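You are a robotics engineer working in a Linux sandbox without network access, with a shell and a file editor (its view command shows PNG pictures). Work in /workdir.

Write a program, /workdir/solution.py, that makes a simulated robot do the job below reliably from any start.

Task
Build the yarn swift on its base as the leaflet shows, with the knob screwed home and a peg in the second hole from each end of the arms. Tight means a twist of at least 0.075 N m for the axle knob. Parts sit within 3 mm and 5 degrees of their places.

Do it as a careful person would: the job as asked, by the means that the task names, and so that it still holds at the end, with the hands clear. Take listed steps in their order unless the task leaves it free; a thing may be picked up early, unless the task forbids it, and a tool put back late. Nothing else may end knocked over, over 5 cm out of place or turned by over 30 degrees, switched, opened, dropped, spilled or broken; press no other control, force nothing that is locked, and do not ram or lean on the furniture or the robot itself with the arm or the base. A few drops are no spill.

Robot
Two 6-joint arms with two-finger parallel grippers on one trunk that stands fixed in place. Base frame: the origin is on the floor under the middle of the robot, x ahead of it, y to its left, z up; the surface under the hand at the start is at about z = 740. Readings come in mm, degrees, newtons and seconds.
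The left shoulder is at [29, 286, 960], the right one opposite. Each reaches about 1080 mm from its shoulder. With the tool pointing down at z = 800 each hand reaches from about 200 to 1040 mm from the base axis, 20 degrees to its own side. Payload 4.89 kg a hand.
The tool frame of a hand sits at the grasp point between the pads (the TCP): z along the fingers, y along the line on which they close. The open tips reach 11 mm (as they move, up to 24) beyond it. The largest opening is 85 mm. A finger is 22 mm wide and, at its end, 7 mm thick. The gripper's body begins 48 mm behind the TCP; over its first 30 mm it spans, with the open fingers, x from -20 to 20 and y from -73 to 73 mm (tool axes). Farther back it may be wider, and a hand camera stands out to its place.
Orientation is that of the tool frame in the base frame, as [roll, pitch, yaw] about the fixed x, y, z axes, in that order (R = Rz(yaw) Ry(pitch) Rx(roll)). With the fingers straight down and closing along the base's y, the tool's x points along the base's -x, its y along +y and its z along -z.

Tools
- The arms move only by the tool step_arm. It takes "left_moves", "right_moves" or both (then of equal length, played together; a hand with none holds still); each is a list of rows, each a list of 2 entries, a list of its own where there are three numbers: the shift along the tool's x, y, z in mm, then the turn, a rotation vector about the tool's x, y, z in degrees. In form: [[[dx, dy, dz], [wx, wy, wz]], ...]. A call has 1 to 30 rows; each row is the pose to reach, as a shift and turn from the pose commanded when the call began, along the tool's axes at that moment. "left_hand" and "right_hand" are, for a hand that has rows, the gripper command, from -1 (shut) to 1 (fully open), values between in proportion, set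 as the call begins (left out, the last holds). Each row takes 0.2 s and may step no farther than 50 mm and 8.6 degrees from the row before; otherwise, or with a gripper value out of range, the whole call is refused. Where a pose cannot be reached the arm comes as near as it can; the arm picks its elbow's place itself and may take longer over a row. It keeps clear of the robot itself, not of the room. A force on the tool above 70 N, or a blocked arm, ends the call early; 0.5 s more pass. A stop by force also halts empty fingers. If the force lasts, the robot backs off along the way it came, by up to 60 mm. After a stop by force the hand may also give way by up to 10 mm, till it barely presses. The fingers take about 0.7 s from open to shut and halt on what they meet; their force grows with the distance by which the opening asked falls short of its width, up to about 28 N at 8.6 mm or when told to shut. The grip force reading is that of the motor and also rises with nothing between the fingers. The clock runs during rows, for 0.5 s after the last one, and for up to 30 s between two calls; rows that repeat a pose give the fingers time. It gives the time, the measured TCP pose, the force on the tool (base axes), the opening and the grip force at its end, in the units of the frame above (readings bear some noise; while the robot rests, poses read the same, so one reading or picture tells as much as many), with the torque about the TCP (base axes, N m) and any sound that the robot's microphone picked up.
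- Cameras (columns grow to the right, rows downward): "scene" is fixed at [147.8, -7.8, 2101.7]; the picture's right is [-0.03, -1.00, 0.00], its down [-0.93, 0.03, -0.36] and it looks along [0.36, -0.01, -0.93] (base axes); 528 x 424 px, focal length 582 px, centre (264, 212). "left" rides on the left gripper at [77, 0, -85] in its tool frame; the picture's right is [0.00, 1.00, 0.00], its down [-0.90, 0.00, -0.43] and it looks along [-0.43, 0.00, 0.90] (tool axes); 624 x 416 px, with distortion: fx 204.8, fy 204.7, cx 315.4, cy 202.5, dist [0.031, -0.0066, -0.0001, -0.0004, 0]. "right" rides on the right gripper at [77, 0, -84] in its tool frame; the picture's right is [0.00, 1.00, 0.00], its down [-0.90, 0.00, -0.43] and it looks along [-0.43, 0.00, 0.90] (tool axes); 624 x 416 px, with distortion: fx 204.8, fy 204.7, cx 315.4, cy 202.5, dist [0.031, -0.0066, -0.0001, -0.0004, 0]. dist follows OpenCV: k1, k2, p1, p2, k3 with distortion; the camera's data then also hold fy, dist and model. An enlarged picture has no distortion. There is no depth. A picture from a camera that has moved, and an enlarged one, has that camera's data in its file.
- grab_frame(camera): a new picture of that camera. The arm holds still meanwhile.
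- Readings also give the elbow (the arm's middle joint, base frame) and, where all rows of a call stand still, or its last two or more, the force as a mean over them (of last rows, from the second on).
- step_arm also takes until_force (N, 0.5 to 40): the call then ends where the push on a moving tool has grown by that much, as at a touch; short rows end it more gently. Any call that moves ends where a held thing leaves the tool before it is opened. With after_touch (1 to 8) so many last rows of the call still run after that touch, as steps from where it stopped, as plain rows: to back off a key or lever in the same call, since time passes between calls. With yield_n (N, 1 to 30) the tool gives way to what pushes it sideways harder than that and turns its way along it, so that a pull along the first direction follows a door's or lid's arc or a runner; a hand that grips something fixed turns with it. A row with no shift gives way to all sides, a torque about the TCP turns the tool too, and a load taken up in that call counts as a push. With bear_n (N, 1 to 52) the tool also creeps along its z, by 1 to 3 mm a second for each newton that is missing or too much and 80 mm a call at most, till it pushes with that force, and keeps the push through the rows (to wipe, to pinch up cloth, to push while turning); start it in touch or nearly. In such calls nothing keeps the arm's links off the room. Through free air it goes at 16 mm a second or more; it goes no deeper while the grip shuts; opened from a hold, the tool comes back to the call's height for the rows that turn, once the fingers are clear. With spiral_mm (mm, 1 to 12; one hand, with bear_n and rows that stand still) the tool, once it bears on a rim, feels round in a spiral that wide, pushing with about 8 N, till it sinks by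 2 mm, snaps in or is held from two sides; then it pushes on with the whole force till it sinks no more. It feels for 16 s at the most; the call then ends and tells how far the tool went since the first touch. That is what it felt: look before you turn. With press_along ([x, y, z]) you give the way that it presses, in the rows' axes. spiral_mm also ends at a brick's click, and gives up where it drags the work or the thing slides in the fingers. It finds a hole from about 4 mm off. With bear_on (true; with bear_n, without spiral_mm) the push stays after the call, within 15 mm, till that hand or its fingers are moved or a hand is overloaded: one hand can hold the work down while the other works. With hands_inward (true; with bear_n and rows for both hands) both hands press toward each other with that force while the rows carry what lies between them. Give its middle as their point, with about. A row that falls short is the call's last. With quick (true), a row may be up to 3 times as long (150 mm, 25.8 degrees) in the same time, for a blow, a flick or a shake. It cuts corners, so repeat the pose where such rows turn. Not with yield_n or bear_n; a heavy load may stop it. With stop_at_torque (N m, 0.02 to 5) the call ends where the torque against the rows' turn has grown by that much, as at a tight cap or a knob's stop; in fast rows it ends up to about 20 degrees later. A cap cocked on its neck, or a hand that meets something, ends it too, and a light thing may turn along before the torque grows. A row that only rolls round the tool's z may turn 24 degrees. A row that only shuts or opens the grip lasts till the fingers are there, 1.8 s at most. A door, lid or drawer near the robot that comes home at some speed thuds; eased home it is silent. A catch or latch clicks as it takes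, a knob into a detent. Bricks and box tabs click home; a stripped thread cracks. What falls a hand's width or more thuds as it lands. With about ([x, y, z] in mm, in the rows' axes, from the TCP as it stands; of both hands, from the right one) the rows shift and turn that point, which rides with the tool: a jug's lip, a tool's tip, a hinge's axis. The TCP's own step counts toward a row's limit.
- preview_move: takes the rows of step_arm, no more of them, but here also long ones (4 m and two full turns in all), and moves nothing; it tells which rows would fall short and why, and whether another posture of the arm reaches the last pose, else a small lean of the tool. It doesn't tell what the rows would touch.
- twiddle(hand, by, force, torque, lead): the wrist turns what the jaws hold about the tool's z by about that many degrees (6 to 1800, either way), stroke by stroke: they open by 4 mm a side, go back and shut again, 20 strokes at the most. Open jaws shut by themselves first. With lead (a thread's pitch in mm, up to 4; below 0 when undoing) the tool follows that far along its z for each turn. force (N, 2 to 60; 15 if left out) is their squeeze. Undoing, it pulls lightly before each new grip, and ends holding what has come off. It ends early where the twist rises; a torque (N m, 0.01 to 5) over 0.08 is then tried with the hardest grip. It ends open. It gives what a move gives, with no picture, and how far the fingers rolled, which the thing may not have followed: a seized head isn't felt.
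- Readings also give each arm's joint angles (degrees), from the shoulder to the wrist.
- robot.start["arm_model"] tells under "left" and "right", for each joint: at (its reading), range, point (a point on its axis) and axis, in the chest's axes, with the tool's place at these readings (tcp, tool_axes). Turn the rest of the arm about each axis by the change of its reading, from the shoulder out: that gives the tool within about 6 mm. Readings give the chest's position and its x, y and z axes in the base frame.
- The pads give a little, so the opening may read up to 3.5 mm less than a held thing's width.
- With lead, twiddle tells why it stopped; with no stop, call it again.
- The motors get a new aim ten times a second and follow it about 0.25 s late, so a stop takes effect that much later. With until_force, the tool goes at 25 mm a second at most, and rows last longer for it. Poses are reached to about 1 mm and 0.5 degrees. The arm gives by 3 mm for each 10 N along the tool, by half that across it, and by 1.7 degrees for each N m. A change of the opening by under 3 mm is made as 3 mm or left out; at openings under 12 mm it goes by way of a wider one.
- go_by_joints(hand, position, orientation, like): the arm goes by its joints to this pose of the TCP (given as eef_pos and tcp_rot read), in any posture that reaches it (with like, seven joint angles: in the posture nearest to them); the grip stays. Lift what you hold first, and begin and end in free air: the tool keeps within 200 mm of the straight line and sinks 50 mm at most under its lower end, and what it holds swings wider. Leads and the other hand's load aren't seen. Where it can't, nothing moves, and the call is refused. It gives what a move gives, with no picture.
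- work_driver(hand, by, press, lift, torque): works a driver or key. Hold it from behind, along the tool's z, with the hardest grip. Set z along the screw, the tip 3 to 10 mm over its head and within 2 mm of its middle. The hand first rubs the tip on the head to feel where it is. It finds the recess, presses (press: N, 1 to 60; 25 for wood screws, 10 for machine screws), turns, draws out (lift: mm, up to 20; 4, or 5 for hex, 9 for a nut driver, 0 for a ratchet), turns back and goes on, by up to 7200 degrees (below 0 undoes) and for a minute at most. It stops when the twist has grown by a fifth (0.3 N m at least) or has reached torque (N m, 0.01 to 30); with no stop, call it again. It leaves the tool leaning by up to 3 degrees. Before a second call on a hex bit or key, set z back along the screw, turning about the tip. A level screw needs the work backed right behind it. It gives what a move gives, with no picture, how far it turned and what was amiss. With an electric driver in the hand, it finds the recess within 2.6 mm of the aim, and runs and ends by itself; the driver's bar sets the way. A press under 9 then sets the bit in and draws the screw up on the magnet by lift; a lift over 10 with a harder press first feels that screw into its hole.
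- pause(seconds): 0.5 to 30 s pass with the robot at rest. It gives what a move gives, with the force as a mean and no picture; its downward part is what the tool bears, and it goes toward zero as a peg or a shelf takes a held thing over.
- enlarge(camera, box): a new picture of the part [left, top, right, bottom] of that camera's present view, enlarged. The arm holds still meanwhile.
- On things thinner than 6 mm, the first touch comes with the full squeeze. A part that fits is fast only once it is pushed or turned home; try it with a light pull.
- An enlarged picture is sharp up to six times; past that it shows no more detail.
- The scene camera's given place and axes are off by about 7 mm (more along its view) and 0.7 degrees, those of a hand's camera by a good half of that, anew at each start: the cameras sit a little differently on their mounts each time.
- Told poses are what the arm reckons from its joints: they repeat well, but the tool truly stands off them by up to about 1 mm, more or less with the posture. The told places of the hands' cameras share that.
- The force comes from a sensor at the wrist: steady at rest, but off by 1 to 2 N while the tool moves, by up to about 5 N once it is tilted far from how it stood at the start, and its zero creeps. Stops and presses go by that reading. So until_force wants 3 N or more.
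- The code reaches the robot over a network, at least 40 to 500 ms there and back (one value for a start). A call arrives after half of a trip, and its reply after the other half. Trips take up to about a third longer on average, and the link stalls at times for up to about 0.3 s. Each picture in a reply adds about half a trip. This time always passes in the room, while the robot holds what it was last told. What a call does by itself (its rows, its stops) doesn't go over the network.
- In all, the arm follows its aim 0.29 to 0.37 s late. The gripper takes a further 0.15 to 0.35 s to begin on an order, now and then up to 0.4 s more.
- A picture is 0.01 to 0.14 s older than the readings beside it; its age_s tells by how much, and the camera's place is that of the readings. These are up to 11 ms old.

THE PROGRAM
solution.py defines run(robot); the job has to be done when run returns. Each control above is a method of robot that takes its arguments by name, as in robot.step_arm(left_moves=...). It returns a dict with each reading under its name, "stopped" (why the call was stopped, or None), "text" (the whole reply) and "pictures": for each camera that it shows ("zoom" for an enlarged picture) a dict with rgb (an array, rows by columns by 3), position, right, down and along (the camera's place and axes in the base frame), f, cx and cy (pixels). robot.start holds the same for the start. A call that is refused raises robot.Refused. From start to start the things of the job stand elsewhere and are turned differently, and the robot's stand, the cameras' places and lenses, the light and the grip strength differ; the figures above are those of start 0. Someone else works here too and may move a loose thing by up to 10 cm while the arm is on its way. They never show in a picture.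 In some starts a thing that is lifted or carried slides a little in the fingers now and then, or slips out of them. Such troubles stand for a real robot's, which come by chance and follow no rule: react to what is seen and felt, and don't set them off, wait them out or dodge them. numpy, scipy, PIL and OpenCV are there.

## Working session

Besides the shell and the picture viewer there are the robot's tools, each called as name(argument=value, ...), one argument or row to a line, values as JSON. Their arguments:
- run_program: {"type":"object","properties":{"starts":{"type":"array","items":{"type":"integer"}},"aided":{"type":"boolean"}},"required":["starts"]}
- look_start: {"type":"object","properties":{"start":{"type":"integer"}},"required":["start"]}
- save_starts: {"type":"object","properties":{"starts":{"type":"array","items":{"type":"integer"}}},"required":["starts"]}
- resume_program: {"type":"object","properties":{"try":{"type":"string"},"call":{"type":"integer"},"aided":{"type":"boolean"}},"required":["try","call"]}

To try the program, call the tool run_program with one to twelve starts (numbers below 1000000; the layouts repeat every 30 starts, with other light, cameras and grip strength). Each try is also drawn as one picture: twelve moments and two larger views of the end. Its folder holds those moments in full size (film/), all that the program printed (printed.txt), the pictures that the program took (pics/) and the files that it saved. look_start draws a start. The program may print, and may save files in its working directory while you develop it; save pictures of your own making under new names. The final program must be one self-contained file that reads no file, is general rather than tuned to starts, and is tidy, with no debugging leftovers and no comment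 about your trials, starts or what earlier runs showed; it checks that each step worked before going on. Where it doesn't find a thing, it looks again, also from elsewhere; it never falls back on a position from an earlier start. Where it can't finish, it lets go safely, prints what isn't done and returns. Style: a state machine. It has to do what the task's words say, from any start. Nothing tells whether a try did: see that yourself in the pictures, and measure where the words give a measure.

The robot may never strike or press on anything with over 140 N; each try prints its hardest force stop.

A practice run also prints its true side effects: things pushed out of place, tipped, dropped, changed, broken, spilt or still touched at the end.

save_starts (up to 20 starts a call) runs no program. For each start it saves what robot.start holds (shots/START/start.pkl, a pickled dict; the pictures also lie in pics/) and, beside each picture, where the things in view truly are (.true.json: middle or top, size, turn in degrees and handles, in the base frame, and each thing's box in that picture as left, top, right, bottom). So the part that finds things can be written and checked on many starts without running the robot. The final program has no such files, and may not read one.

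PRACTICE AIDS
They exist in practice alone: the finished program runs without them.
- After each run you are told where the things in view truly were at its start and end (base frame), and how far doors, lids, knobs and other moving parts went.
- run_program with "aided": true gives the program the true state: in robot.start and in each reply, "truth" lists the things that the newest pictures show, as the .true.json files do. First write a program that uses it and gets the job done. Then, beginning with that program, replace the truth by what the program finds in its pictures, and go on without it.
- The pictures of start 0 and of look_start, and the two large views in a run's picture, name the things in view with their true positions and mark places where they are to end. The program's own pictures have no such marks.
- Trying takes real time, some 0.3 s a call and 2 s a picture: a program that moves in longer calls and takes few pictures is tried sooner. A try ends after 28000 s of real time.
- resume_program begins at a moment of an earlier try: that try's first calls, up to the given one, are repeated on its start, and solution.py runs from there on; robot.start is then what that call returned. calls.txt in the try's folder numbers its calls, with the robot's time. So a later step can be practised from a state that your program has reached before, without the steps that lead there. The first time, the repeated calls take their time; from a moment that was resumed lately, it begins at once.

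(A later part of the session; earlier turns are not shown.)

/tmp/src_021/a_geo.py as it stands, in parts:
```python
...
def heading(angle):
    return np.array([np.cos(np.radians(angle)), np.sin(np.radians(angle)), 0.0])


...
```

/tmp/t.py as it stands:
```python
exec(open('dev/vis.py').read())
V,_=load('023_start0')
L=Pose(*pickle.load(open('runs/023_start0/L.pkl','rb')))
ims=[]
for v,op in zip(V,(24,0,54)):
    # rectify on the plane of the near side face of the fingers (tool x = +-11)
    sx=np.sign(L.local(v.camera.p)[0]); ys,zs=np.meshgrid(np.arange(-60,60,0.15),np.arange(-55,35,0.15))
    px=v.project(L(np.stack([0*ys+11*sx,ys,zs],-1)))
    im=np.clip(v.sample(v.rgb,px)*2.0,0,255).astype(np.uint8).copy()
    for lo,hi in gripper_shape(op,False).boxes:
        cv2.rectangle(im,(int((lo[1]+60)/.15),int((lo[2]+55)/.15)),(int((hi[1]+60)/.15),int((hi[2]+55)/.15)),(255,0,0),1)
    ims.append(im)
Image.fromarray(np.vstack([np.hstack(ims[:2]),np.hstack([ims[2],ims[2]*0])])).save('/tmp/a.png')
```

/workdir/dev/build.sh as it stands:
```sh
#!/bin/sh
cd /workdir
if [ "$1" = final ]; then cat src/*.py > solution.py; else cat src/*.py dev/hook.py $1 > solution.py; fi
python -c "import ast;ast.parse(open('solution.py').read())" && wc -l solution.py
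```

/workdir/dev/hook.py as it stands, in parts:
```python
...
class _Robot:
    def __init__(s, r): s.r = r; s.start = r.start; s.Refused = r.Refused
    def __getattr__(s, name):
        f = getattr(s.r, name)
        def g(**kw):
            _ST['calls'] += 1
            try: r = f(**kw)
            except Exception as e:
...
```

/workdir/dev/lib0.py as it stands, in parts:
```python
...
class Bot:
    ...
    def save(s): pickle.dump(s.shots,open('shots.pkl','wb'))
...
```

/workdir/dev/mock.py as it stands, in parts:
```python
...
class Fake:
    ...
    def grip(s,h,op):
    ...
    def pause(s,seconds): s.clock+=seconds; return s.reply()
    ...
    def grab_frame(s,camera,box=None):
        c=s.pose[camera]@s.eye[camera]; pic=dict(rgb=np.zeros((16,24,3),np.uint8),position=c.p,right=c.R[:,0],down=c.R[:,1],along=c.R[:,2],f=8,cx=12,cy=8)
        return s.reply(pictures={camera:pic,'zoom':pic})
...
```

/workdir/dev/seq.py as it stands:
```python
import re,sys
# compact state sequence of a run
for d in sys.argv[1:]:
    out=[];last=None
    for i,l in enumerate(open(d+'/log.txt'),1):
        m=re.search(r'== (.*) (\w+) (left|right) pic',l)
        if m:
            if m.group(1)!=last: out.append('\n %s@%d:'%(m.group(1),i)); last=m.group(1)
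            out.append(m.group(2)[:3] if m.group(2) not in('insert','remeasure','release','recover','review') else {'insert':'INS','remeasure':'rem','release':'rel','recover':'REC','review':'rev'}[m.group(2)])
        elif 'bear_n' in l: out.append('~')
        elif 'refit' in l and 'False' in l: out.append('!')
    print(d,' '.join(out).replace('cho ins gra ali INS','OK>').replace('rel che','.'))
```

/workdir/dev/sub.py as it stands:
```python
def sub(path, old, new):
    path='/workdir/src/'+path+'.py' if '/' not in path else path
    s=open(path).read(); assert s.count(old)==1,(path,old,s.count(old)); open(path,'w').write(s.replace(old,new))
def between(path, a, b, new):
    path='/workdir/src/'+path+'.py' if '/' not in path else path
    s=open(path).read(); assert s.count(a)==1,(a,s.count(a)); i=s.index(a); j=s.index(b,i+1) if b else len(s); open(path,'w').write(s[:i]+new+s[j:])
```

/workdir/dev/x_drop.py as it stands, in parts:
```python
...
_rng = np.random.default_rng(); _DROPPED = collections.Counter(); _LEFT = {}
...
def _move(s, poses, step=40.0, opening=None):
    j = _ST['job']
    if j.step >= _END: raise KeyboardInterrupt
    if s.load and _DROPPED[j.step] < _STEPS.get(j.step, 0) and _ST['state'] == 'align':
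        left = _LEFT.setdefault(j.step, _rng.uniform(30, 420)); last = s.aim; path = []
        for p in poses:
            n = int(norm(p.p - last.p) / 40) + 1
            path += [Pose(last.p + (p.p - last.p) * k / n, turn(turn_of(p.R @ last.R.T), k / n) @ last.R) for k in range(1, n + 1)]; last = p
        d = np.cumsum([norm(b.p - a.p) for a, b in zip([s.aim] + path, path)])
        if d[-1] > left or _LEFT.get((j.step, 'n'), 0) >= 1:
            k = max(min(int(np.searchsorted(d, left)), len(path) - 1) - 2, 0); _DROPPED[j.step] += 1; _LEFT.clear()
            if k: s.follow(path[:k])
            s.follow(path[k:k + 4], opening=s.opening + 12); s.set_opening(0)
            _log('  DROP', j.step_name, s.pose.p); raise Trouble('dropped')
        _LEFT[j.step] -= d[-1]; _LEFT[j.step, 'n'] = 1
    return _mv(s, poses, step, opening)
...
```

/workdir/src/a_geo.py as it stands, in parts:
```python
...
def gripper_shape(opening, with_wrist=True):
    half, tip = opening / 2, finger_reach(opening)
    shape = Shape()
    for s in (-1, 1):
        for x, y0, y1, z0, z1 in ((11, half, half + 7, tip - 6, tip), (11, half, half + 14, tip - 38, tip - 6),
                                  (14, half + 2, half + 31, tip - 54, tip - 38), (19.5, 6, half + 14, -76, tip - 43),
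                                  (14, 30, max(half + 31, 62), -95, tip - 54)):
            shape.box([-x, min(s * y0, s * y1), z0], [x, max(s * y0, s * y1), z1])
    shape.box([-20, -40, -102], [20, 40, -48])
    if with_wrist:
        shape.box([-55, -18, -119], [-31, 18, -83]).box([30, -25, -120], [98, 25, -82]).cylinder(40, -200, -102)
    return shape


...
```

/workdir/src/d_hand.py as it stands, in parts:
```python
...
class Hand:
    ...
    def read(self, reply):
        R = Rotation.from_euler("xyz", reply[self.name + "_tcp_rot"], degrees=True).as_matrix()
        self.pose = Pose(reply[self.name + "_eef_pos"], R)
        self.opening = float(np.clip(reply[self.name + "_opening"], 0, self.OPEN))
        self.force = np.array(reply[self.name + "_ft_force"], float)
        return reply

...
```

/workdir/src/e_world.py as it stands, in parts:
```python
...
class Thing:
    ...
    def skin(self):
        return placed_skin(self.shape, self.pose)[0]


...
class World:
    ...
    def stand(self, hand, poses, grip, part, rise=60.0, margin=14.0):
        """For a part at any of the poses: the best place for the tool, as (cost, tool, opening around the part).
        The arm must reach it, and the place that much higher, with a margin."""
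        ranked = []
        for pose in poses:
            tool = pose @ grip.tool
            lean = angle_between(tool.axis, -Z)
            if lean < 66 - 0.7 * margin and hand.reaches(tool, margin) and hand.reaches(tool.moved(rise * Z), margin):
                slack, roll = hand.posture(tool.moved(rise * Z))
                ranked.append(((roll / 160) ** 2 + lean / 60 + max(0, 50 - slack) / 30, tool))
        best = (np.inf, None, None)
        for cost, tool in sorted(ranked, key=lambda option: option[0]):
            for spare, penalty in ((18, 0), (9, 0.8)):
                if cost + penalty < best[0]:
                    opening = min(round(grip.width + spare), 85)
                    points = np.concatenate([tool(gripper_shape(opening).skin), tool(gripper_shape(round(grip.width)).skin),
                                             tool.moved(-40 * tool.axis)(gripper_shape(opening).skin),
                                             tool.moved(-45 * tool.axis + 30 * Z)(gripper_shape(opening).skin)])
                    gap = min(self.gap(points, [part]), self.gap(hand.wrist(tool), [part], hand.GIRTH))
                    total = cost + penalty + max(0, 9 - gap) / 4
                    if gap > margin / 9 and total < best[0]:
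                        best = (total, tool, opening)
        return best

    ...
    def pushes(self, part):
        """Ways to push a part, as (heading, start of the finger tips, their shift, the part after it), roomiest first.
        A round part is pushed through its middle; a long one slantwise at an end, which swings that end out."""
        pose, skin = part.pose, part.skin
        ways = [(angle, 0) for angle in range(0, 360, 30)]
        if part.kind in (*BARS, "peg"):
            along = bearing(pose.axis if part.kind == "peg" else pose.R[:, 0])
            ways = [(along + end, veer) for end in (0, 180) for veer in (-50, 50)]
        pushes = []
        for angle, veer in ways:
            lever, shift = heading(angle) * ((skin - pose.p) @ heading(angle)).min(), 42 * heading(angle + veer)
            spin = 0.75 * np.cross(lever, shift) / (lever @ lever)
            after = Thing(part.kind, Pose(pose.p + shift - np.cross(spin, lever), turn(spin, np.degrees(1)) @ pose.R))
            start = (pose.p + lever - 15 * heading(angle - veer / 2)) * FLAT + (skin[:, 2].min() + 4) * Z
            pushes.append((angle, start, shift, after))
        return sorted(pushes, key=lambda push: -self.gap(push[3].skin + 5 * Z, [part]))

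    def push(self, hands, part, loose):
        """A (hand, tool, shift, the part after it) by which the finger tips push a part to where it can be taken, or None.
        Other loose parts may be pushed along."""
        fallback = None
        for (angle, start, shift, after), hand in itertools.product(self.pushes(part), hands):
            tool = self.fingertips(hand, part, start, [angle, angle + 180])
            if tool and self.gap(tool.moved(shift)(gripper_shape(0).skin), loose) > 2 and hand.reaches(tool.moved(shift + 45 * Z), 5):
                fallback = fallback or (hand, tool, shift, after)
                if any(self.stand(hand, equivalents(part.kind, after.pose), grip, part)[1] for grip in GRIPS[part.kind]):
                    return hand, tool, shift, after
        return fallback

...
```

View /tmp/a.png

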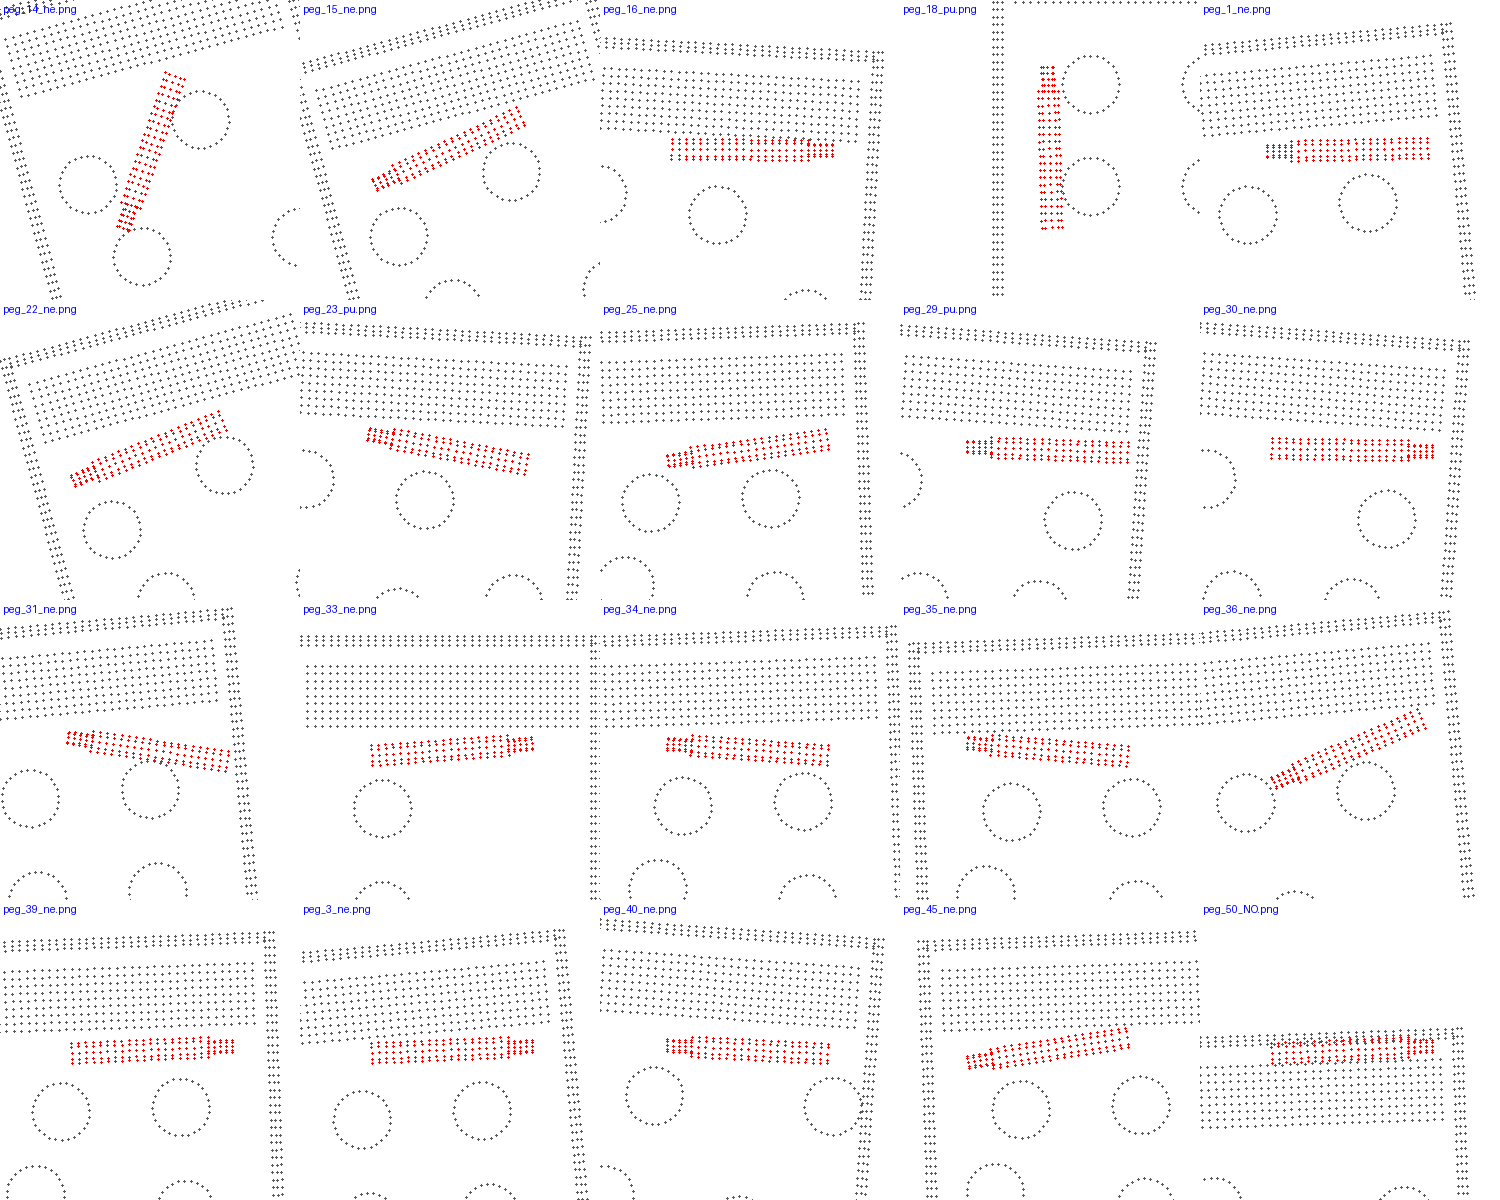

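```bash
cd /workdir; cat > /tmp/e.py <<'E'
exec(open('dev/sub.py').read())
sub('a_geo','(11, half, half + 14, tip - 38, tip - 6)','(11, half, half + 13, tip - 38, tip - 6)')
sub('e_world','opening = min(round(grip.width + spare), 85)','opening = min(round(grip.width + spare), 85) if grip.width else 0')
sub('e_world','[angle, angle + 180])','angle + np.arange(0, 360, 90))')
sub('e_world','42 * heading(angle + veer)','46 * heading(angle + veer)')
sub('e_world','15 * heading(angle - veer / 2)','19 * heading(angle - 0.4 * veer)')
E
python /tmp/e.py; rm -f /tmp/cov_*; (python dev/t_cover.py peg 60) & (python dev/t_cover.py foot 40 1;python dev/t_cover.py arm 30); wait; python - <<'E'
import glob
from PIL import Image, ImageDraw
fs=sorted(glob.glob('/tmp/cov_peg*'))[:15]+sorted(glob.glob('/tmp/cov_[af]*'))[:5]
W=Image.new('RGB',(5*300,4*300),'white')
for i,f in enumerate(fs):
    im=Image.open(f); im=im.crop((300,300,600,600)) if 'peg' in f else im.crop((100,100,800,800)).resize((300,300)); ImageDraw.Draw(im).text((3,3),f[9:],fill='blue'); W.paste(im,(i%5*300,i//5*300))
W.crop((0,0,1500,300*((len(fs)+4)//5))).save('/tmp/a.png')
E
```

```text
foot {'grip': 37, 'push>grip': 3} 21s
arm {'grip': 27, 'push>grip': 1, 'push>?': 2} 10s
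peg {'grip': 32, 'push>?': 9, 'push>grip': 8, 'neighbour': 10, 'NONE': 1} 106s
```

View /tmp/a.png

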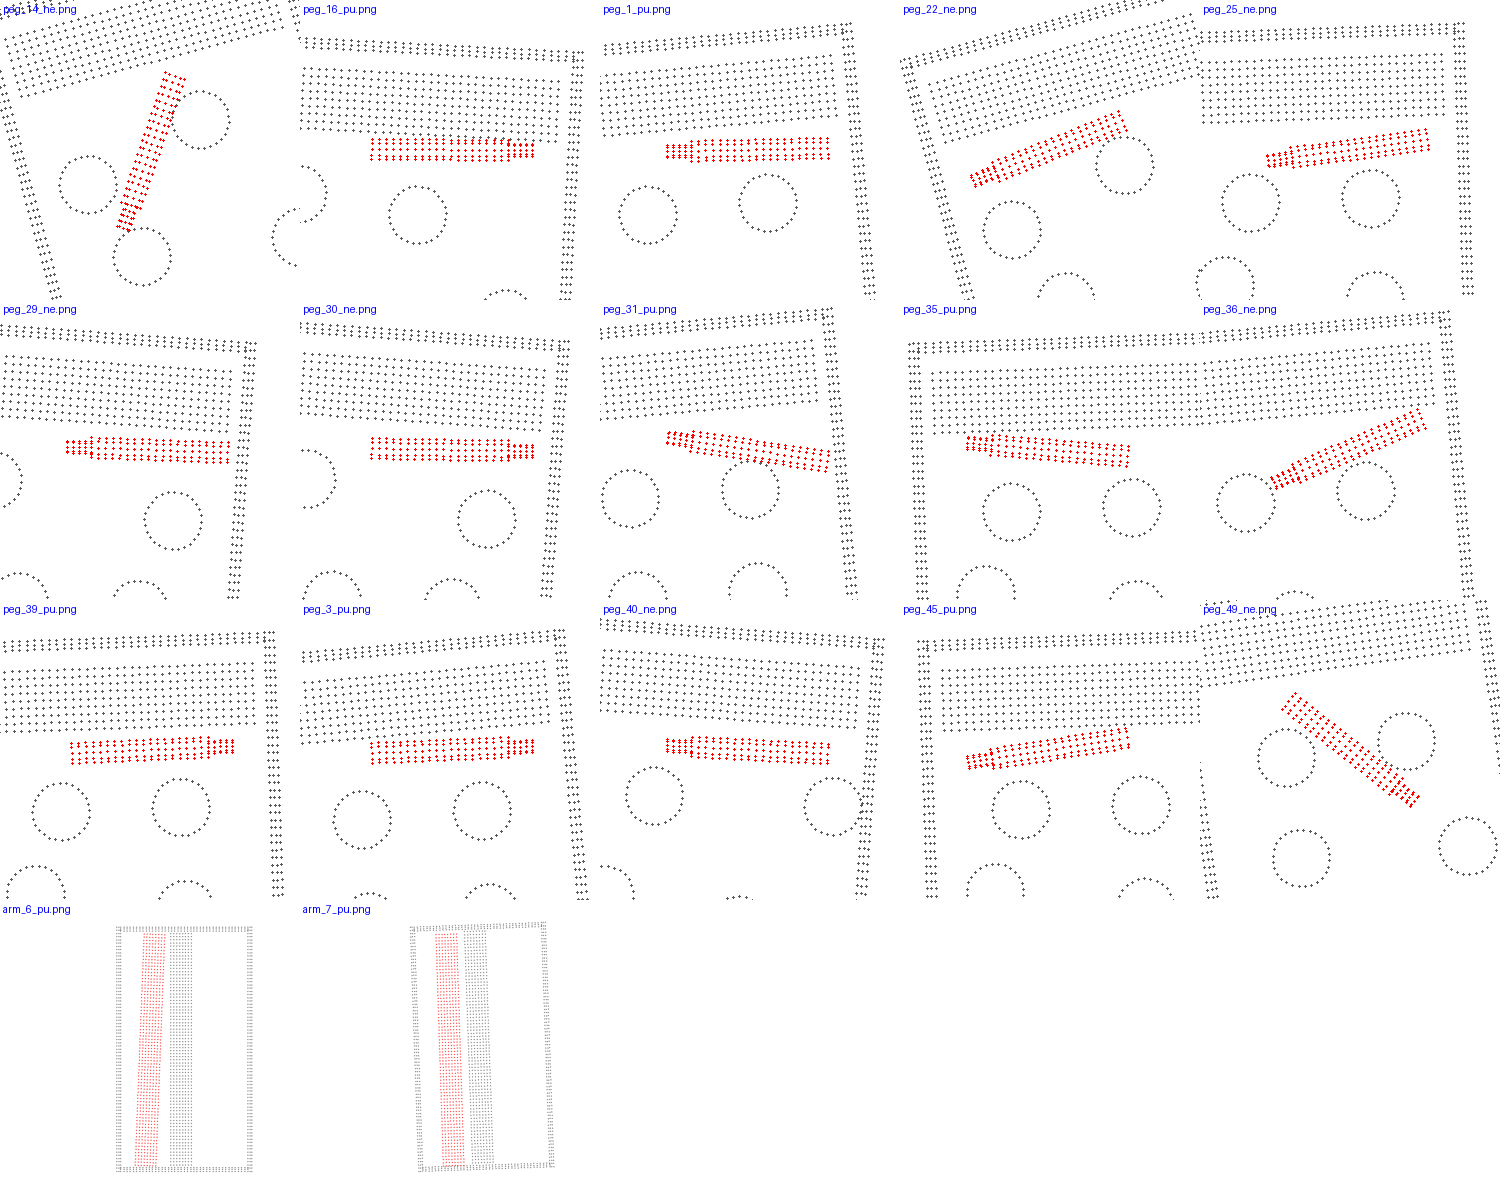

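```bash
cd /workdir; sed 's/^    can=lambda.*/    if n not in(29,30,40): continue\n    print(L,ps(pose))\n    for a,s,sh,af in W.pushes(part):\n        t=Pose(s+finger_reach(0)*Z,tool_down(a+90)); f=W.fingertips(H[1],part,s,a+np.arange(0,360,90)); print("  ",round(a),s,sh,W.gap(t(gripper_shape(0).skin),[part]),W.gap(t.moved(sh)(gripper_shape(0).skin),loose),H[1].posture(t),f and f.p)\n    continue/' dev/t_cover.py > /tmp/t.py; python /tmp/t.py peg 41
```

```text
10 [ 844.29 -354.38  755.3 ] yaw -92.08 ax [ -2.08 -57.26]
   -92 [ 840.45 -281.34  752.3 ] [-36.29 -28.27   0.  ] -0.10059135096338778 17.199999999999818 (133.26062811420832, 2.424199488408833) None
   88 [ 835.26 -423.95  752.3 ] [-34.14  30.83   0.  ] 1.199999999999818 17.199999999999818 (150.85190599677958, 171.83689020174523) None
   -92 [ 853.43 -281.81  752.3 ] [ 34.14 -30.83   0.  ] 0.9700203340054259 -38.80000000000018 (120.41395918880164, 2.3845401714429157) None
   88 [ 848.25 -424.42  752.3 ] [36.29 28.27  0.  ] 1.199999999999818 -38.80000000000018 (137.71563838407644, 171.97303707512813) None
10 [ 843.25 -345.45  755.3 ] yaw 89.06 ax [ 0.94 57.29]
   269 [ 837.9 -275.5  752.3] [-35.72 -28.98   0.  ] -3.7000000000000455 17.199999999999818 (134.73200584972426, 1.7155103095827249) None
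   89 [ 835.56 -418.18  752.3 ] [-34.75  30.14   0.  ] 1.199999999999818 17.199999999999818 (150.56068981471446, 171.12745911489372) None
   89 [ 848.55 -418.4   752.3 ] [35.72 28.98  0.  ] -0.2219663704006507 -38.80000000000018 (137.42050171115295, 171.27529343499938) None
   269 [ 850.9  -275.71  752.3 ] [ 34.75 -30.14   0.  ] 1.4127499046449117 -38.80000000000018 (121.8529521663371, 1.6873891873429194) None
4 [ 765.74 -217.64  755.3 ] yaw -92.96 ax [ -2.96 -57.22]
   87 [ 755.64 -287.06  752.3 ] [-33.66  31.35   0.  ] -1.6657513806712885 17.199999999999818 (218.81650651620316, -177.12847053666908) None
   -93 [ 763.01 -144.54  752.3 ] [-36.72 -27.71   0.  ] -2.3831589181613815 17.199999999999818 (171.39695778292128, 14.134439310442138) None
   -93 [ 775.99 -145.21  752.3 ] [ 33.66 -31.35   0.  ] 10.554488472291666 -38.80000000000018 (159.39836675681818, 13.89367921738293) [ 775.99 -145.21  776.18]
   87 [ 768.62 -287.73  752.3 ] [36.72 27.71  0.  ] 2.860259963608771 -38.80000000000018 (206.0188408672998, -177.18114211304805) [ 768.62 -287.73  776.18]
peg {} 2s
```

```bash
cd /workdir; python - <<'E'
exec(open('dev/sub.py').read())
sub('e_world','(skin[:, 2].min() + 4) * Z','(skin[:, 2].min() + 5.5) * Z')
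sub('dev/x_drop.py','_rng.uniform(30, 420)','_rng.choice([_rng.uniform(0, 90), _rng.uniform(30, 420)])')
E
dev/build.sh; python dev/mock.py 7 0
```

```text
1859 solution.py
The yarn swift is built.
7 0 cpu 78 collisions 0 unreachable 0 set_down 0 turn 1 hand_over 0 push 0
```

run_program(
  starts=[60,74,76,78],
  aided=true,
)

```text
start 60: the program ran to its end; ended at 1158 s after 462 calls; force stops 0; side effects: none; picture: runs/024_start60/film.png
truly, at the start (base frame, mm): cross foot middle [612.0, 218.0, 760.0], turned 5.0 degrees; swift hub middle [502.0, -303.0, 765.0], turned -44.0 degrees; swift arm middle [647.0, 288.0, 758.0], turned 5.0 degrees; swift arm middle [641.0, 351.0, 758.0], turned 5.0 degrees; skein peg middle [732.0, -300.0, 807.0], turned -88.0 degrees; yarn rest middle [604.0, -315.0, 755.0], turned 96.0 degrees; skein peg middle [734.0, -346.0, 807.0], turned -88.0 degrees; yarn rest middle [594.0, -415.0, 755.0], turned -88.0 degrees; skein peg middle [736.0, -392.0, 807.0], turned -88.0 degrees; yarn rest middle [659.0, -332.0, 755.0], turned -88.0 degrees; skein peg middle [738.0, -438.0, 807.0], turned -88.0 degrees; yarn rest middle [662.0, -412.0, 755.0], turned -88.0 degrees; axle knob middle [522.0, -423.0, 758.0], turned -88.0 degrees; fittings board middle [620.0, -374.0, 754.0], turned -88.0 degrees; arm board middle [647.0, 283.0, 746.0], turned -85.0 degrees; swift base middle [652.0, -50.0, 786.0], turned -90.0 degrees
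truly, at the end (base frame, mm): cross foot middle [652.0, -49.0, 752.0], turned 0.0 degrees; swift hub middle [652.0, -49.0, 781.0], turned -9.0 degrees; swift arm middle [652.0, -49.0, 809.0], turned -45.0 degrees; swift arm middle [652.0, -48.0, 809.0], turned 45.0 degrees; skein peg middle [560.0, -140.0, 858.0], turned -78.0 degrees; yarn rest middle [743.0, -140.0, 826.0], turned 53.0 degrees; skein peg middle [744.0, -141.0, 858.0], turned -82.0 degrees; yarn rest middle [744.0, 44.0, 826.0], turned -125.0 degrees; skein peg middle [744.0, 44.0, 858.0], turned -56.0 degrees; yarn rest middle [560.0, 44.0, 826.0], turned -124.0 degrees; skein peg middle [560.0, 43.0, 858.0], turned -57.0 degrees; yarn rest middle [559.0, -140.0, 826.0], turned -33.0 degrees; axle knob middle [652.0, -49.0, 830.0], turned -45.0 degrees; fittings board middle [620.0, -374.0, 754.0], turned -88.0 degrees
The yarn swift is built.

start 74: the program ran to its end; ended at 976 s after 424 calls; force stops 0; side effects: none; picture: runs/024_start74/film.png
truly, at the start (base frame, mm): cross foot middle [798.0, 173.0, 762.0], turned 168.0 degrees; swift hub middle [676.0, -389.0, 765.0], turned -39.0 degrees; swift arm middle [794.0, 269.0, 758.0], turned 1.0 degrees; swift arm middle [793.0, 332.0, 758.0], turned 1.0 degrees; skein peg middle [892.0, -331.0, 807.0], turned -83.0 degrees; yarn rest middle [753.0, -376.0, 755.0], turned -83.0 degrees; skein peg middle [897.0, -377.0, 807.0], turned -83.0 degrees; yarn rest middle [762.0, -456.0, 755.0], turned -83.0 degrees; skein peg middle [902.0, -422.0, 807.0], turned -83.0 degrees; yarn rest middle [827.0, -328.0, 755.0], turned 99.0 degrees; skein peg middle [907.0, -468.0, 807.0], turned -83.0 degrees; yarn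 rest middle [829.0, -448.0, 755.0], turned -83.0 degrees; axle knob middle [684.0, -454.0, 758.0], turned 13.0 degrees; fittings board middle [785.0, -413.0, 754.0], turned -83.0 degrees; arm board middle [794.0, 264.0, 746.0], turned -89.0 degrees; swift base middle [802.0, -100.0, 786.0], turned -90.0 degrees
truly, at the end (base frame, mm): cross foot middle [803.0, -100.0, 752.0], turned -180.0 degrees; swift hub middle [803.0, -100.0, 781.0], turned -3.0 degrees; swift arm middle [802.0, -100.0, 809.0], turned -46.0 degrees; swift arm middle [802.0, -100.0, 809.0], turned 45.0 degrees; skein peg middle [895.0, -9.0, 858.0], turned -56.0 degrees; yarn rest middle [895.0, -9.0, 826.0], turned -11.0 degrees; skein peg middle [893.0, -193.0, 858.0], turned -57.0 degrees; yarn rest middle [893.0, -193.0, 826.0], turned -139.0 degrees; skein peg middle [712.0, -6.0, 858.0], turned -36.0 degrees; yarn rest middle [710.0, -191.0, 826.0], turned 147.0 degrees; skein peg middle [710.0, -191.0, 858.0], turned -57.0 degrees; yarn rest middle [712.0, -6.0, 826.0], turned -58.0 degrees; axle knob middle [802.0, -100.0, 830.0], turned 48.0 degrees
The yarn swift is built.

start 76: the program ran to its end; ended at 995 s after 452 calls; force stops 0; side effects: none; picture: runs/024_start76/film.png
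truly, at the start (base frame, mm): cross foot middle [772.0, 226.0, 762.0], turned -161.0 degrees; swift hub middle [621.0, -264.0, 765.0], turned -90.0 degrees; swift arm middle [747.0, 321.0, 758.0], turned 3.0 degrees; swift arm middle [744.0, 384.0, 758.0], turned 3.0 degrees; skein peg middle [836.0, -247.0, 807.0], turned -90.0 degrees; yarn rest middle [688.0, -254.0, 755.0], turned 88.0 degrees; skein peg middle [836.0, -293.0, 807.0], turned -90.0 degrees; yarn rest middle [693.0, -355.0, 755.0], turned -90.0 degrees; skein peg middle [836.0, -339.0, 807.0], turned -90.0 degrees; yarn rest middle [759.0, -247.0, 755.0], turned 10.0 degrees; skein peg middle [835.0, -385.0, 807.0], turned -90.0 degrees; yarn rest middle [764.0, -377.0, 755.0], turned -15.0 degrees; axle knob middle [621.0, -359.0, 758.0], turned -90.0 degrees; fittings board middle [721.0, -315.0, 754.0], turned -90.0 degrees; swift base middle [752.0, 0.0, 786.0], turned -90.0 degrees; arm board middle [748.0, 316.0, 746.0], turned -87.0 degrees
truly, at the end (base frame, mm): cross foot middle [750.0, 0.0, 752.0], turned 179.0 degrees; swift hub middle [750.0, 0.0, 781.0], turned -81.0 degrees; swift arm middle [749.0, 0.0, 809.0], turned -46.0 degrees; swift arm middle [749.0, 0.0, 809.0], turned 44.0 degrees; skein peg middle [655.0, -89.0, 858.0], turned -91.0 degrees; yarn rest middle [839.0, -94.0, 826.0], turned -157.0 degrees; skein peg middle [660.0, 94.0, 858.0], turned -59.0 degrees; yarn rest middle [843.0, 89.0, 826.0], turned -16.0 degrees; skein peg middle [839.0, -94.0, 858.0], turned -57.0 degrees; yarn rest middle [659.0, 94.0, 826.0], turned 1.0 degrees; skein peg middle [843.0, 90.0, 858.0], turned -36.0 degrees; yarn rest middle [656.0, -89.0, 826.0], turned 2.0 degrees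; axle knob middle [749.0, 0.0, 830.0], turned -56.0 degrees
The yarn swift is built.

start 78: the program ran to its end; ended at 909 s after 424 calls; force stops 0; side effects: none; picture: runs/024_start78/film.png
truly, at the start (base frame, mm): cross foot middle [652.0, 291.0, 760.0], turned -2.0 degrees; swift hub middle [582.0, -338.0, 765.0], turned -90.0 degrees; swift arm middle [694.0, 356.0, 758.0], turned -2.0 degrees; swift arm middle [695.0, 419.0, 758.0], turned -2.0 degrees; skein peg middle [798.0, -247.0, 807.0], turned -90.0 degrees; yarn rest middle [604.0, -279.0, 755.0], turned 89.0 degrees; skein peg middle [798.0, -293.0, 807.0], turned -90.0 degrees; yarn rest middle [655.0, -356.0, 755.0], turned -90.0 degrees; skein peg middle [798.0, -339.0, 807.0], turned -90.0 degrees; yarn rest middle [723.0, -276.0, 755.0], turned -90.0 degrees; skein peg middle [798.0, -385.0, 807.0], turned -90.0 degrees; yarn rest middle [723.0, -356.0, 755.0], turned -90.0 degrees; axle knob middle [591.0, -434.0, 752.0], turned 37.0 degrees; fittings board middle [683.0, -316.0, 754.0], turned -90.0 degrees; arm board middle [693.0, 351.0, 746.0], turned -92.0 degrees; swift base middle [702.0, 0.0, 786.0], turned -90.0 degrees
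truly, at the end (base frame, mm): cross foot middle [701.0, 0.0, 752.0], turned 0.0 degrees; swift hub middle [701.0, 0.0, 781.0], turned -81.0 degrees; swift arm middle [701.0, 0.0, 809.0], turned -46.0 degrees; swift arm middle [701.0, 0.0, 809.0], turned 45.0 degrees; skein peg middle [608.0, -91.0, 858.0], turned -82.0 degrees; yarn rest middle [794.0, 91.0, 826.0], turned 26.0 degrees; skein peg middle [610.0, 94.0, 858.0], turned -35.0 degrees; yarn rest middle [791.0, -93.0, 826.0], turned 40.0 degrees; skein peg middle [791.0, -93.0, 858.0], turned -57.0 degrees; yarn rest middle [608.0, -91.0, 826.0], turned -43.0 degrees; skein peg middle [794.0, 91.0, 858.0], turned -61.0 degrees; yarn rest middle [610.0, 94.0, 826.0], turned -147.0 degrees; axle knob middle [701.0, 0.0, 830.0], turned 87.0 degrees
The yarn swift is built.
```

```bash
cd /workdir; python dev/seq.py runs/024_start60 | head -8; sed -n 18,36p runs/024_start60/log.txt | cut -c1-230; grep -n "refit base" runs/024_start76/log.txt | cut -c1-200; grep -n "twiddle\|bear_n" runs/024_start76/log.txt | cut -c1-260; grep -h -o "\['[a-z].*'\]" runs/024*/log.txt | sed 's/[0-9.]\+/N/g' | sort | uniq -c; tail -qn1 runs/024*/log.txt
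```

```text
runs/024_start60 
 cross foot@1: sur tak OK> . 
 hub@26: OK> . 
 lower arm@43: OK> . 
 upper arm@60: OK> ~ . 
 knob@80: OK> scr ~ . 
 peg 1@103: rem OK> . 
 peg 2@127: OK> . 
[62 151s]   refit base True s0.72 n316  [652.14 -47.84 752.02] y90.2 ax[0.  0.1] d [-0.23  1.94  0.1 ] T[0.1 2.2 0. ] y-90.0 t0
[64 154s]   hold s0.65/0.67 [42.82  0.79 16.43] d [-0.05  0.1  -0.05] [ 0.    0.05 -0.09] alt [-0.2   0.09 -0.06] [-0.02  0.08 -0.09] T[-0.4  1.5 -0.5] y0.0 t0
[67 160s]   settle x3 goal [695.05 -48.51 864.2 ] miss [ 0.35  0.31 -0.1 ] [ 0.18  0.01 -0.14] slack/roll [122.55 -26.51]
[67 160s] == cross foot insert left pic 24
[68 167s]   . step_arm {'until_force': 5} [695.3, -48.3, 768.2] F [0.0, 0.6, 0.6] T [-0.03, -0.13, 0.03] op 44.7 stopped in row 26 (left hand): the force on the tool changed 
[68 167s] == cross foot release left pic 24
[71 172s] == cross foot check left pic 24
[75 177s]   refit foot True s0.67 n373 [0.67, 0.67] [652.53 -47.42 751.99] y-179.9 ax[ 0.1 -0.1] d [0.35 0.35 0.07] T[-0.5  1.6 -0. ] y0.0 t0
[75 177s] == hub choose left pic 26
[76 186s] == hub inspect right pic 26
[80 192s]   refit hub True s0.78 n430 [0.78, 0.78, 0.78, 0.78, 0.79, 0.78, 0.78, 0.78, 0.78, 0.78] [ 502.79 -303.57  765.35] y-5.6 ax[ 0. -0.] d [-0.11 -0.55 -0.95] T[ 0.8 -0.6  0.4] y-44.0 t0
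[80 192s]   plan right hub [ 502.79 -303.57  765.35] y-5.6 ax[ 0. -0.] grip 0
[80 192s] == hub grasp right pic 28
[82 198s]   refit hub True s0.80 n218  [ 502.54 -303.53  765.48] y-5.6 ax[-0.  -0.1] d [-0.24  0.04  0.13] T[ 0.5 -0.5  0.5] y-44.0 t0
[83 202s]   . step_arm {'until_force': 7} [502.4, -303.2, 781.7] F [-0.2, 0.6, 0.8] T [-0.07, -0.02, 0.01] op 66.3  
[87 208s]   hold s0.80/0.80 [-0.41 -0.44 15.99] d [-0.19 -0.44 -0.33] [ 0.02 -0.11  0.  ] alt [-0.12 -0.46 -0.48] [ 0.01 -0.22 -0.  ] T[ 0.8  0.4 -0.1] y-44.0 t0
[87 208s] == hub align right pic 30
[91 216s]   refit base True s0.64 n602  [652.84 -49.52 752.09] y89.8 ax[-0.  0.] d [ 0.7  -1.68  0.07] T[ 0.8 -0.5  0.1] y-90.0 t0
[93 218s]   hold s0.74/0.74 [-0.34 -0.45 15.94] d [ 0.07 -0.   -0.04] [-0.02  0.09  0.  ] alt [ 0.06  0.01 -0.01] [-0.05  0.13  0.01] T[ 0.1 -0.4 -0.4] y-9.0 t0
18:[62 132s]   refit base True s0.73 n312  [751.48   0.66 751.84] y89.8 ax[0.1 0. ] d [-0.7   0.27 -0.38] T[-0.5  0.7 -0.2] y-90.0 t0
35:[91 186s]   refit base True s0.69 n597  [752.69   0.31 752.19] y90.2 ax[-0.  0.] d [ 1.21 -0.35  0.36] T[0.7 0.3 0.2] y-90.0 t0
54:[120 238s]   refit base True s0.68 n298  [752.05  -0.15 751.86] y90.0 ax[ 0.1 -0. ] d [-0.64 -0.46 -0.33] T[ 0.1  0.8 -0.1] y-90.0 t0
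71:[146 277s]   refit base True s0.68 n268  [751.64   0.13 751.85] y90.0 ax[0.  0.1] d [-0.41  0.29 -0.01] T[-0.4  1.1 -0.1] y-90.0 t0
89:[175 326s]   refit base True s0.73 n287  [752.68  -0.17 752.26] y90.2 ax[0.  0.1] d [ 1.03 -0.3   0.41] T[0.7 0.8 0.3] y-90.0 t0
104:[200 535s]   refit base True s0.74 n227 [0.19, 0.74, 0.16, 0.74, 0.51, 0.37, 0.24, 0.18, 0.18, 0.18] [749.67  -0.1  752.27] y88.5 ax[-0.  0.] d [-3.    0.07  0.01] T[ 0.7 -0.1  0.3] y-92.0 t0
105:[200 535s]   refit base True s0.75 n230  [749.67  -0.09 752.31] y88.5 ax[-0.  0.] d [-0.    0.01  0.04] T[ 0.7 -0.1  0.3] y-92.0 t0
259:[447 982s]   refit base True s0.75 n229 [0.25, 0.75, 0.21, 0.74, 0.52, 0.75, 0.21, 0.16, 0.16, 0.2] [749.79  -0.1  751.87] y88.5 ax[0. 0.] d [ 0.12 -0.01 -0.44] T[ 0.8 -0.1 -0.1] y-92.0 t0
260:[447 982s]   refit base True s0.75 n227  [749.81  -0.09 751.81] y88.5 ax[0. 0.] d [ 0.02  0.   -0.05] T[ 0.8 -0.1 -0.2] y-92.0 t0
40:[96 198s]   . step_arm {'bear_n': 4, 'press_along': [-0.005235963831419578, 0.0017453044413689234, 0.9999847691815925]} [752.2, 0.7, 825.9] F [0.0, -0.6, -0.3] T [-0.04, -0.01, 0.02] op 47.3  
96:[184 345s]   . step_arm {'bear_n': 12.0, 'bear_on': True, 'press_along': [0.5750052520432787, -0.0042838023291237315, 0.818138502431129]} [752.0, 113.0, 789.5] F [-2.7, 2.5, 12.3] T [-0.06, -0.01, 0.05] op 0.0  
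97:[185 413s]   . twiddle {'hand': 'right', 'by': 1080, 'force': 15, 'torque': 0.12, 'lead': np.float64(1.25)} [753.1, 0.0, 855.6] F [-0.3, -0.1, 0.1] T [0.01, -0.04, 0.01] op 47.6  ['fingers rolled: 1050.0', 'strokes: 7']
98:[186 480s]   . twiddle {'hand': 'right', 'by': 1080, 'force': 15, 'torque': 0.12, 'lead': np.float64(1.25)} [752.4, 0.3, 854.3] F [0.1, 0.1, -0.6] T [-0.03, 0.02, 0.0] op 47.3  ['fingers rolled: 900.0', 'strokes: 6']
99:[187 516s]   . twiddle {'hand': 'right', 'by': 1080, 'force': 15, 'torque': 0.12, 'lead': np.float64(1.25)} [752.4, 0.8, 854.6] F [0.3, 0.2, -0.5] T [-0.05, 0.04, 0.0] op 46.7 the twist at the wrist rose to the torque asked for ['fingers rolled: 201.0', 'st
     12 ['fingers rolled: N', 'strokes: N']
[462 1158s] real 1321 s cpu 121 s pics 155
[424 976s] real 1130 s cpu 93 s pics 140
[452 995s] real 1159 s cpu 113 s pics 149
[424 909s] real 1112 s cpu 103 s pics 140
```

```bash
cd /workdir; python - <<'E'
exec(open('dev/sub.py').read())
sub('dev/hook.py',"""    def __init__(s, r): s.r = r; s.start = r.start; s.Refused = r.Refused
""","""    def __init__(s, r):
        s.r = r; s.start = dict(r.start); s.Refused = r.Refused
        if not {'left', 'right'} <= set(s.start.get('pictures', {})):
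            s.start.update(r.pause(seconds=0.5)); s.start['pictures'] = {h: r.grab_frame(camera=h)['pictures'][h] for h in ('left', 'right')}
        s.start.setdefault('arm_model', {'left': {'point': [[60, 420, 0]]}, 'right': {'point': [[60, -420, 0]]}})
""")
E
cat > /tmp/x.py <<'E'
_STEPS,_END={},3
E
cat dev/x_drop.py /tmp/x.py > /tmp/y.py; dev/build.sh /tmp/y.py; sed -n 50,58p runs/021_start60/calls.txt
```

```text
1891 solution.py
50 132.5 s step_arm
51 133.0 s enlarge
52 136.9 s step_arm
53 137.3 s enlarge
54 139.6 s step_arm
55 140.0 s enlarge
56 142.5 s step_arm
57 142.9 s enlarge
58 145.4 s step_arm
```

resume_program(
  try="021_start60",
  call=56,
  aided=true,
)

```text
start 60: the program ran to its end; ended at 669 s after 184 calls; force stops 0; side effects: none; picture: runs/025_start60/film.png
truly, at the start (base frame, mm): cross foot middle [612.0, 218.0, 760.0], turned 5.0 degrees; swift hub middle [502.0, -303.0, 765.0], turned -44.0 degrees; swift arm middle [647.0, 288.0, 758.0], turned 5.0 degrees; swift arm middle [641.0, 351.0, 758.0], turned 5.0 degrees; skein peg middle [732.0, -300.0, 807.0], turned -88.0 degrees; yarn rest middle [604.0, -315.0, 755.0], turned 96.0 degrees; skein peg middle [734.0, -346.0, 807.0], turned -88.0 degrees; yarn rest middle [594.0, -415.0, 755.0], turned -88.0 degrees; skein peg middle [736.0, -392.0, 807.0], turned -88.0 degrees; yarn rest middle [659.0, -332.0, 755.0], turned -88.0 degrees; skein peg middle [738.0, -438.0, 807.0], turned -88.0 degrees; yarn rest middle [662.0, -412.0, 755.0], turned -88.0 degrees; axle knob middle [522.0, -423.0, 758.0], turned -88.0 degrees; fittings board middle [620.0, -374.0, 754.0], turned -88.0 degrees; arm board middle [647.0, 283.0, 746.0], turned -85.0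 degrees; swift base middle [652.0, -50.0, 786.0], turned -90.0 degrees
truly, at the end (base frame, mm): cross foot middle [652.0, -50.0, 752.0], turned 0.0 degrees; swift hub middle [652.0, -50.0, 781.0], turned -17.0 degrees; swift arm middle [652.0, -51.0, 809.0], turned -45.0 degrees; swift arm middle [641.0, 351.0, 758.0], turned 5.0 degrees; skein peg middle [732.0, -300.0, 807.0], turned -88.0 degrees; yarn rest middle [604.0, -315.0, 755.0], turned 96.0 degrees; skein peg middle [734.0, -346.0, 807.0], turned -88.0 degrees; yarn rest middle [594.0, -415.0, 755.0], turned -88.0 degrees; skein peg middle [736.0, -392.0, 807.0], turned -88.0 degrees; yarn rest middle [659.0, -332.0, 755.0], turned -88.0 degrees; skein peg middle [738.0, -438.0, 807.0], turned -88.0 degrees; yarn rest middle [662.0, -412.0, 755.0], turned -88.0 degrees; axle knob middle [522.0, -423.0, 758.0], turned -88.0 degrees; swift base middle [652.0, -50.0, 786.0], turned -90.0 degrees; swift leaflet middle [943.0, -118.0, 873.0], turned -87.0 degrees; arm board middle [647.0, 283.0, 746.0], turned -85.0 degrees
END OF TEST
```

```bash
cd /workdir; sed -n 8,42p runs/025_start60/log.txt | cut -c1-240
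```

```text
[47 243s]   stock foot [675.37 245.16 760.05] y7.8 ax[-0. -0.]; arm [640.63 352.13 758.17] y4.6 ax[ 0.  -0.1]v; arm [645.71 289.17 758.38] y4.6 ax[-0.1  0. ]; hub [ 503.   -302.65  765.8 ] y0.0 ax[ 0. -0.]; knob [ 521.95 -421.93  757.32] y6
[47 243s] == cross foot choose left pic 17
[47 243s] == cross foot inspect left pic 17
[51 279s]   refit foot True s0.66 n442 [0.67, 0.66, 0.67, 0.66, 0.67, 0.66, 0.67, 0.66, 0.67, 0.66] [675.72 245.49 760.48] y7.9 ax[ 0.1 -0. ] d [0.35 0.33 0.43] T[-0.3  1.5  0.5] y8.0 t0
[51 279s] == cross foot choose left pic 19
[51 279s] == cross foot push left pic 19
[55 295s]   . step_arm {'until_force': 5} [822.9, 259.1, 777.1] F [0.2, -0.1, 0.9] T [0.0, 0.04, -0.01] op 0.0  
[56 299s]   . step_arm {'until_force': 12} [798.4, 220.4, 777.2] F [1.8, 0.6, 0.9] T [-0.03, 0.12, -0.03] op 0.0  
[57 302s] == cross foot search left pic 19
[61 309s]   suspects foot [653.25 237.43 760.1 ] y2.7 ax[ 0.2 -0.4]; [687.47 238.98 759.66] y2.6 ax[ 0. -0.]; [691.44 239.18 759.62] y2.6 ax[ 0. -0.]; [607.35 235.37 759.87] y2.6 ax[ 0.1 -0. ] TRUTH [([654.0, 236.0, 760.0], 3.0, 0)]
[65 344s]   refit foot True s0.74 n403 [0.74, 0.69, 0.69, 0.69, 0.7, 0.69, 0.74, 0.69, 0.69, 0.69] [653.28 237.42 760.59] y2.6 ax[0.2 0.1] d [ 0.03 -0.01  0.5 ] T[-0.7  1.4  0.6] y3.0 t0
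[65 344s] == cross foot choose left pic 23
[65 344s] == cross foot search left pic 23
[69 349s]   suspects arm [645.63 289.43 758.66] y4.6 ax[0. 0.]; [615.53 287.06 758.58] y4.6 ax[-0. -0.]v; [634.75 194.   765.19] y4.5 ax[-4.2 51.6]v; [643.38 292.41 764.35] y4.8 ax[  3.3 -29.4] TRUTH [([647.0, 288.0, 758.0], 5.0, 0), ([641.
[73 385s]   refit arm True s0.68 n977 [0.68, 0.68, 0.66, 0.66, 0.48, 0.27, 0.68, 0.68, 0.66, 0.66, 0.48, 0.27, 0.68, 0.68, 0.66, 0.66, 0.48, 0.27, 0.68, 0.68, 0.66, 0.66, 0.48, 0.27, 0.68, 0.68, 0.66, 0.66, 0.48, 0.27] [645.73 289.35 758.28
[73 385s] == cross foot choose left pic 27
[73 385s] == cross foot inspect left pic 27
[77 392s]   refit foot True s0.73 n451 [0.73, 0.73, 0.73, 0.73, 0.73, 0.73, 0.73, 0.73, 0.73, 0.73] [653.5  237.75 760.72] y2.7 ax[ 0.2 -0.1] d [0.22 0.33 0.13] T[-0.5  1.8  0.7] y3.0 t0
[77 392s] == cross foot choose left pic 29
[77 392s] == cross foot push left pic 29
[81 406s]   . step_arm {'until_force': 5} [506.5, 224.5, 778.1] F [0.2, -0.7, 0.6] T [0.07, 0.02, 0.0] op 0.0  
[82 410s]   . step_arm {'until_force': 12} [537.6, 190.9, 777.8] F [-0.1, 0.1, 0.1] T [-0.04, -0.01, -0.01] op 0.0  
[83 413s] == cross foot search left pic 29
[87 418s]   suspects foot [673.12 235.46 760.45] y6.6 ax[0.1 0. ]; [673.61 235.17 770.68] y6.2 ax[4.5 2.9]v; [604.14 227.58 762.08] y6.6 ax[ 1.6 -0.7] TRUTH [([674.0, 234.0, 760.0], 7.0, 0)]
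[91 453s]   refit foot True s0.78 n379 [0.78, 0.78, 0.78, 0.78, 0.78, 0.78, 0.78, 0.78, 0.78, 0.78] [673.13 235.57 760.63] y6.6 ax[0.1 0. ] d [0.01 0.1  0.18] T[-0.9  1.6  0.6] y7.0 t0
[91 453s] == cross foot choose left pic 33
[91 453s] == cross foot search left pic 33
[95 459s]   suspects arm [645.77 289.4  758.26] y4.6 ax[-0.1 -0. ]; [675.67 291.56 758.12] y4.5 ax[ 0.4 -1.2]v; [620.22 373.47 776.94] y4.7 ax[-4.7 57.1]; [641.23 281.85 775.5 ] y5.9 ax[3.  9.2] TRUTH [([647.0, 288.0, 758.0], 5.0, 0), ([641
[99 494s]   refit arm True s0.68 n1008 [0.68, 0.68, 0.66, 0.66, 0.49, 0.27, 0.68, 0.68, 0.66, 0.66, 0.49, 0.27, 0.68, 0.68, 0.66, 0.66, 0.49, 0.27, 0.68, 0.68, 0.66, 0.66, 0.49, 0.27, 0.68, 0.68, 0.66, 0.66, 0.49, 0.27] [645.72 289.34 758.2
[99 494s] == cross foot choose left pic 37
[99 494s] == cross foot inspect left pic 37
[103 502s]   refit foot True s0.69 n449 [0.69, 0.69, 0.69, 0.69, 0.68, 0.69, 0.69, 0.69, 0.69, 0.69] [673.7  235.9  760.71] y6.7 ax[ 0.2 -0. ] d [0.56 0.34 0.08] T[-0.3  1.9  0.7] y7.0 t0
[103 502s]   plan left foot [673.7  235.9  760.71] y6.7 ax[ 0.2 -0. ] grip 15
[103 502s] == cross foot grasp left pic 39
[105 506s]   refit foot True s0.70 n100  [674.16 236.24 760.65] y6.7 ax[ 0. -0.] d [ 0.46  0.33 -0.06] T[0.2 2.2 0.6] y7.0 t0
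```

```bash
cd /workdir; echo '_STEPS,_END={k:1 for k in range(13)},99' > /tmp/x.py; cat dev/x_drop.py /tmp/x.py > /tmp/y.py; dev/build.sh /tmp/y.py
```

```text
1891 solution.py
```

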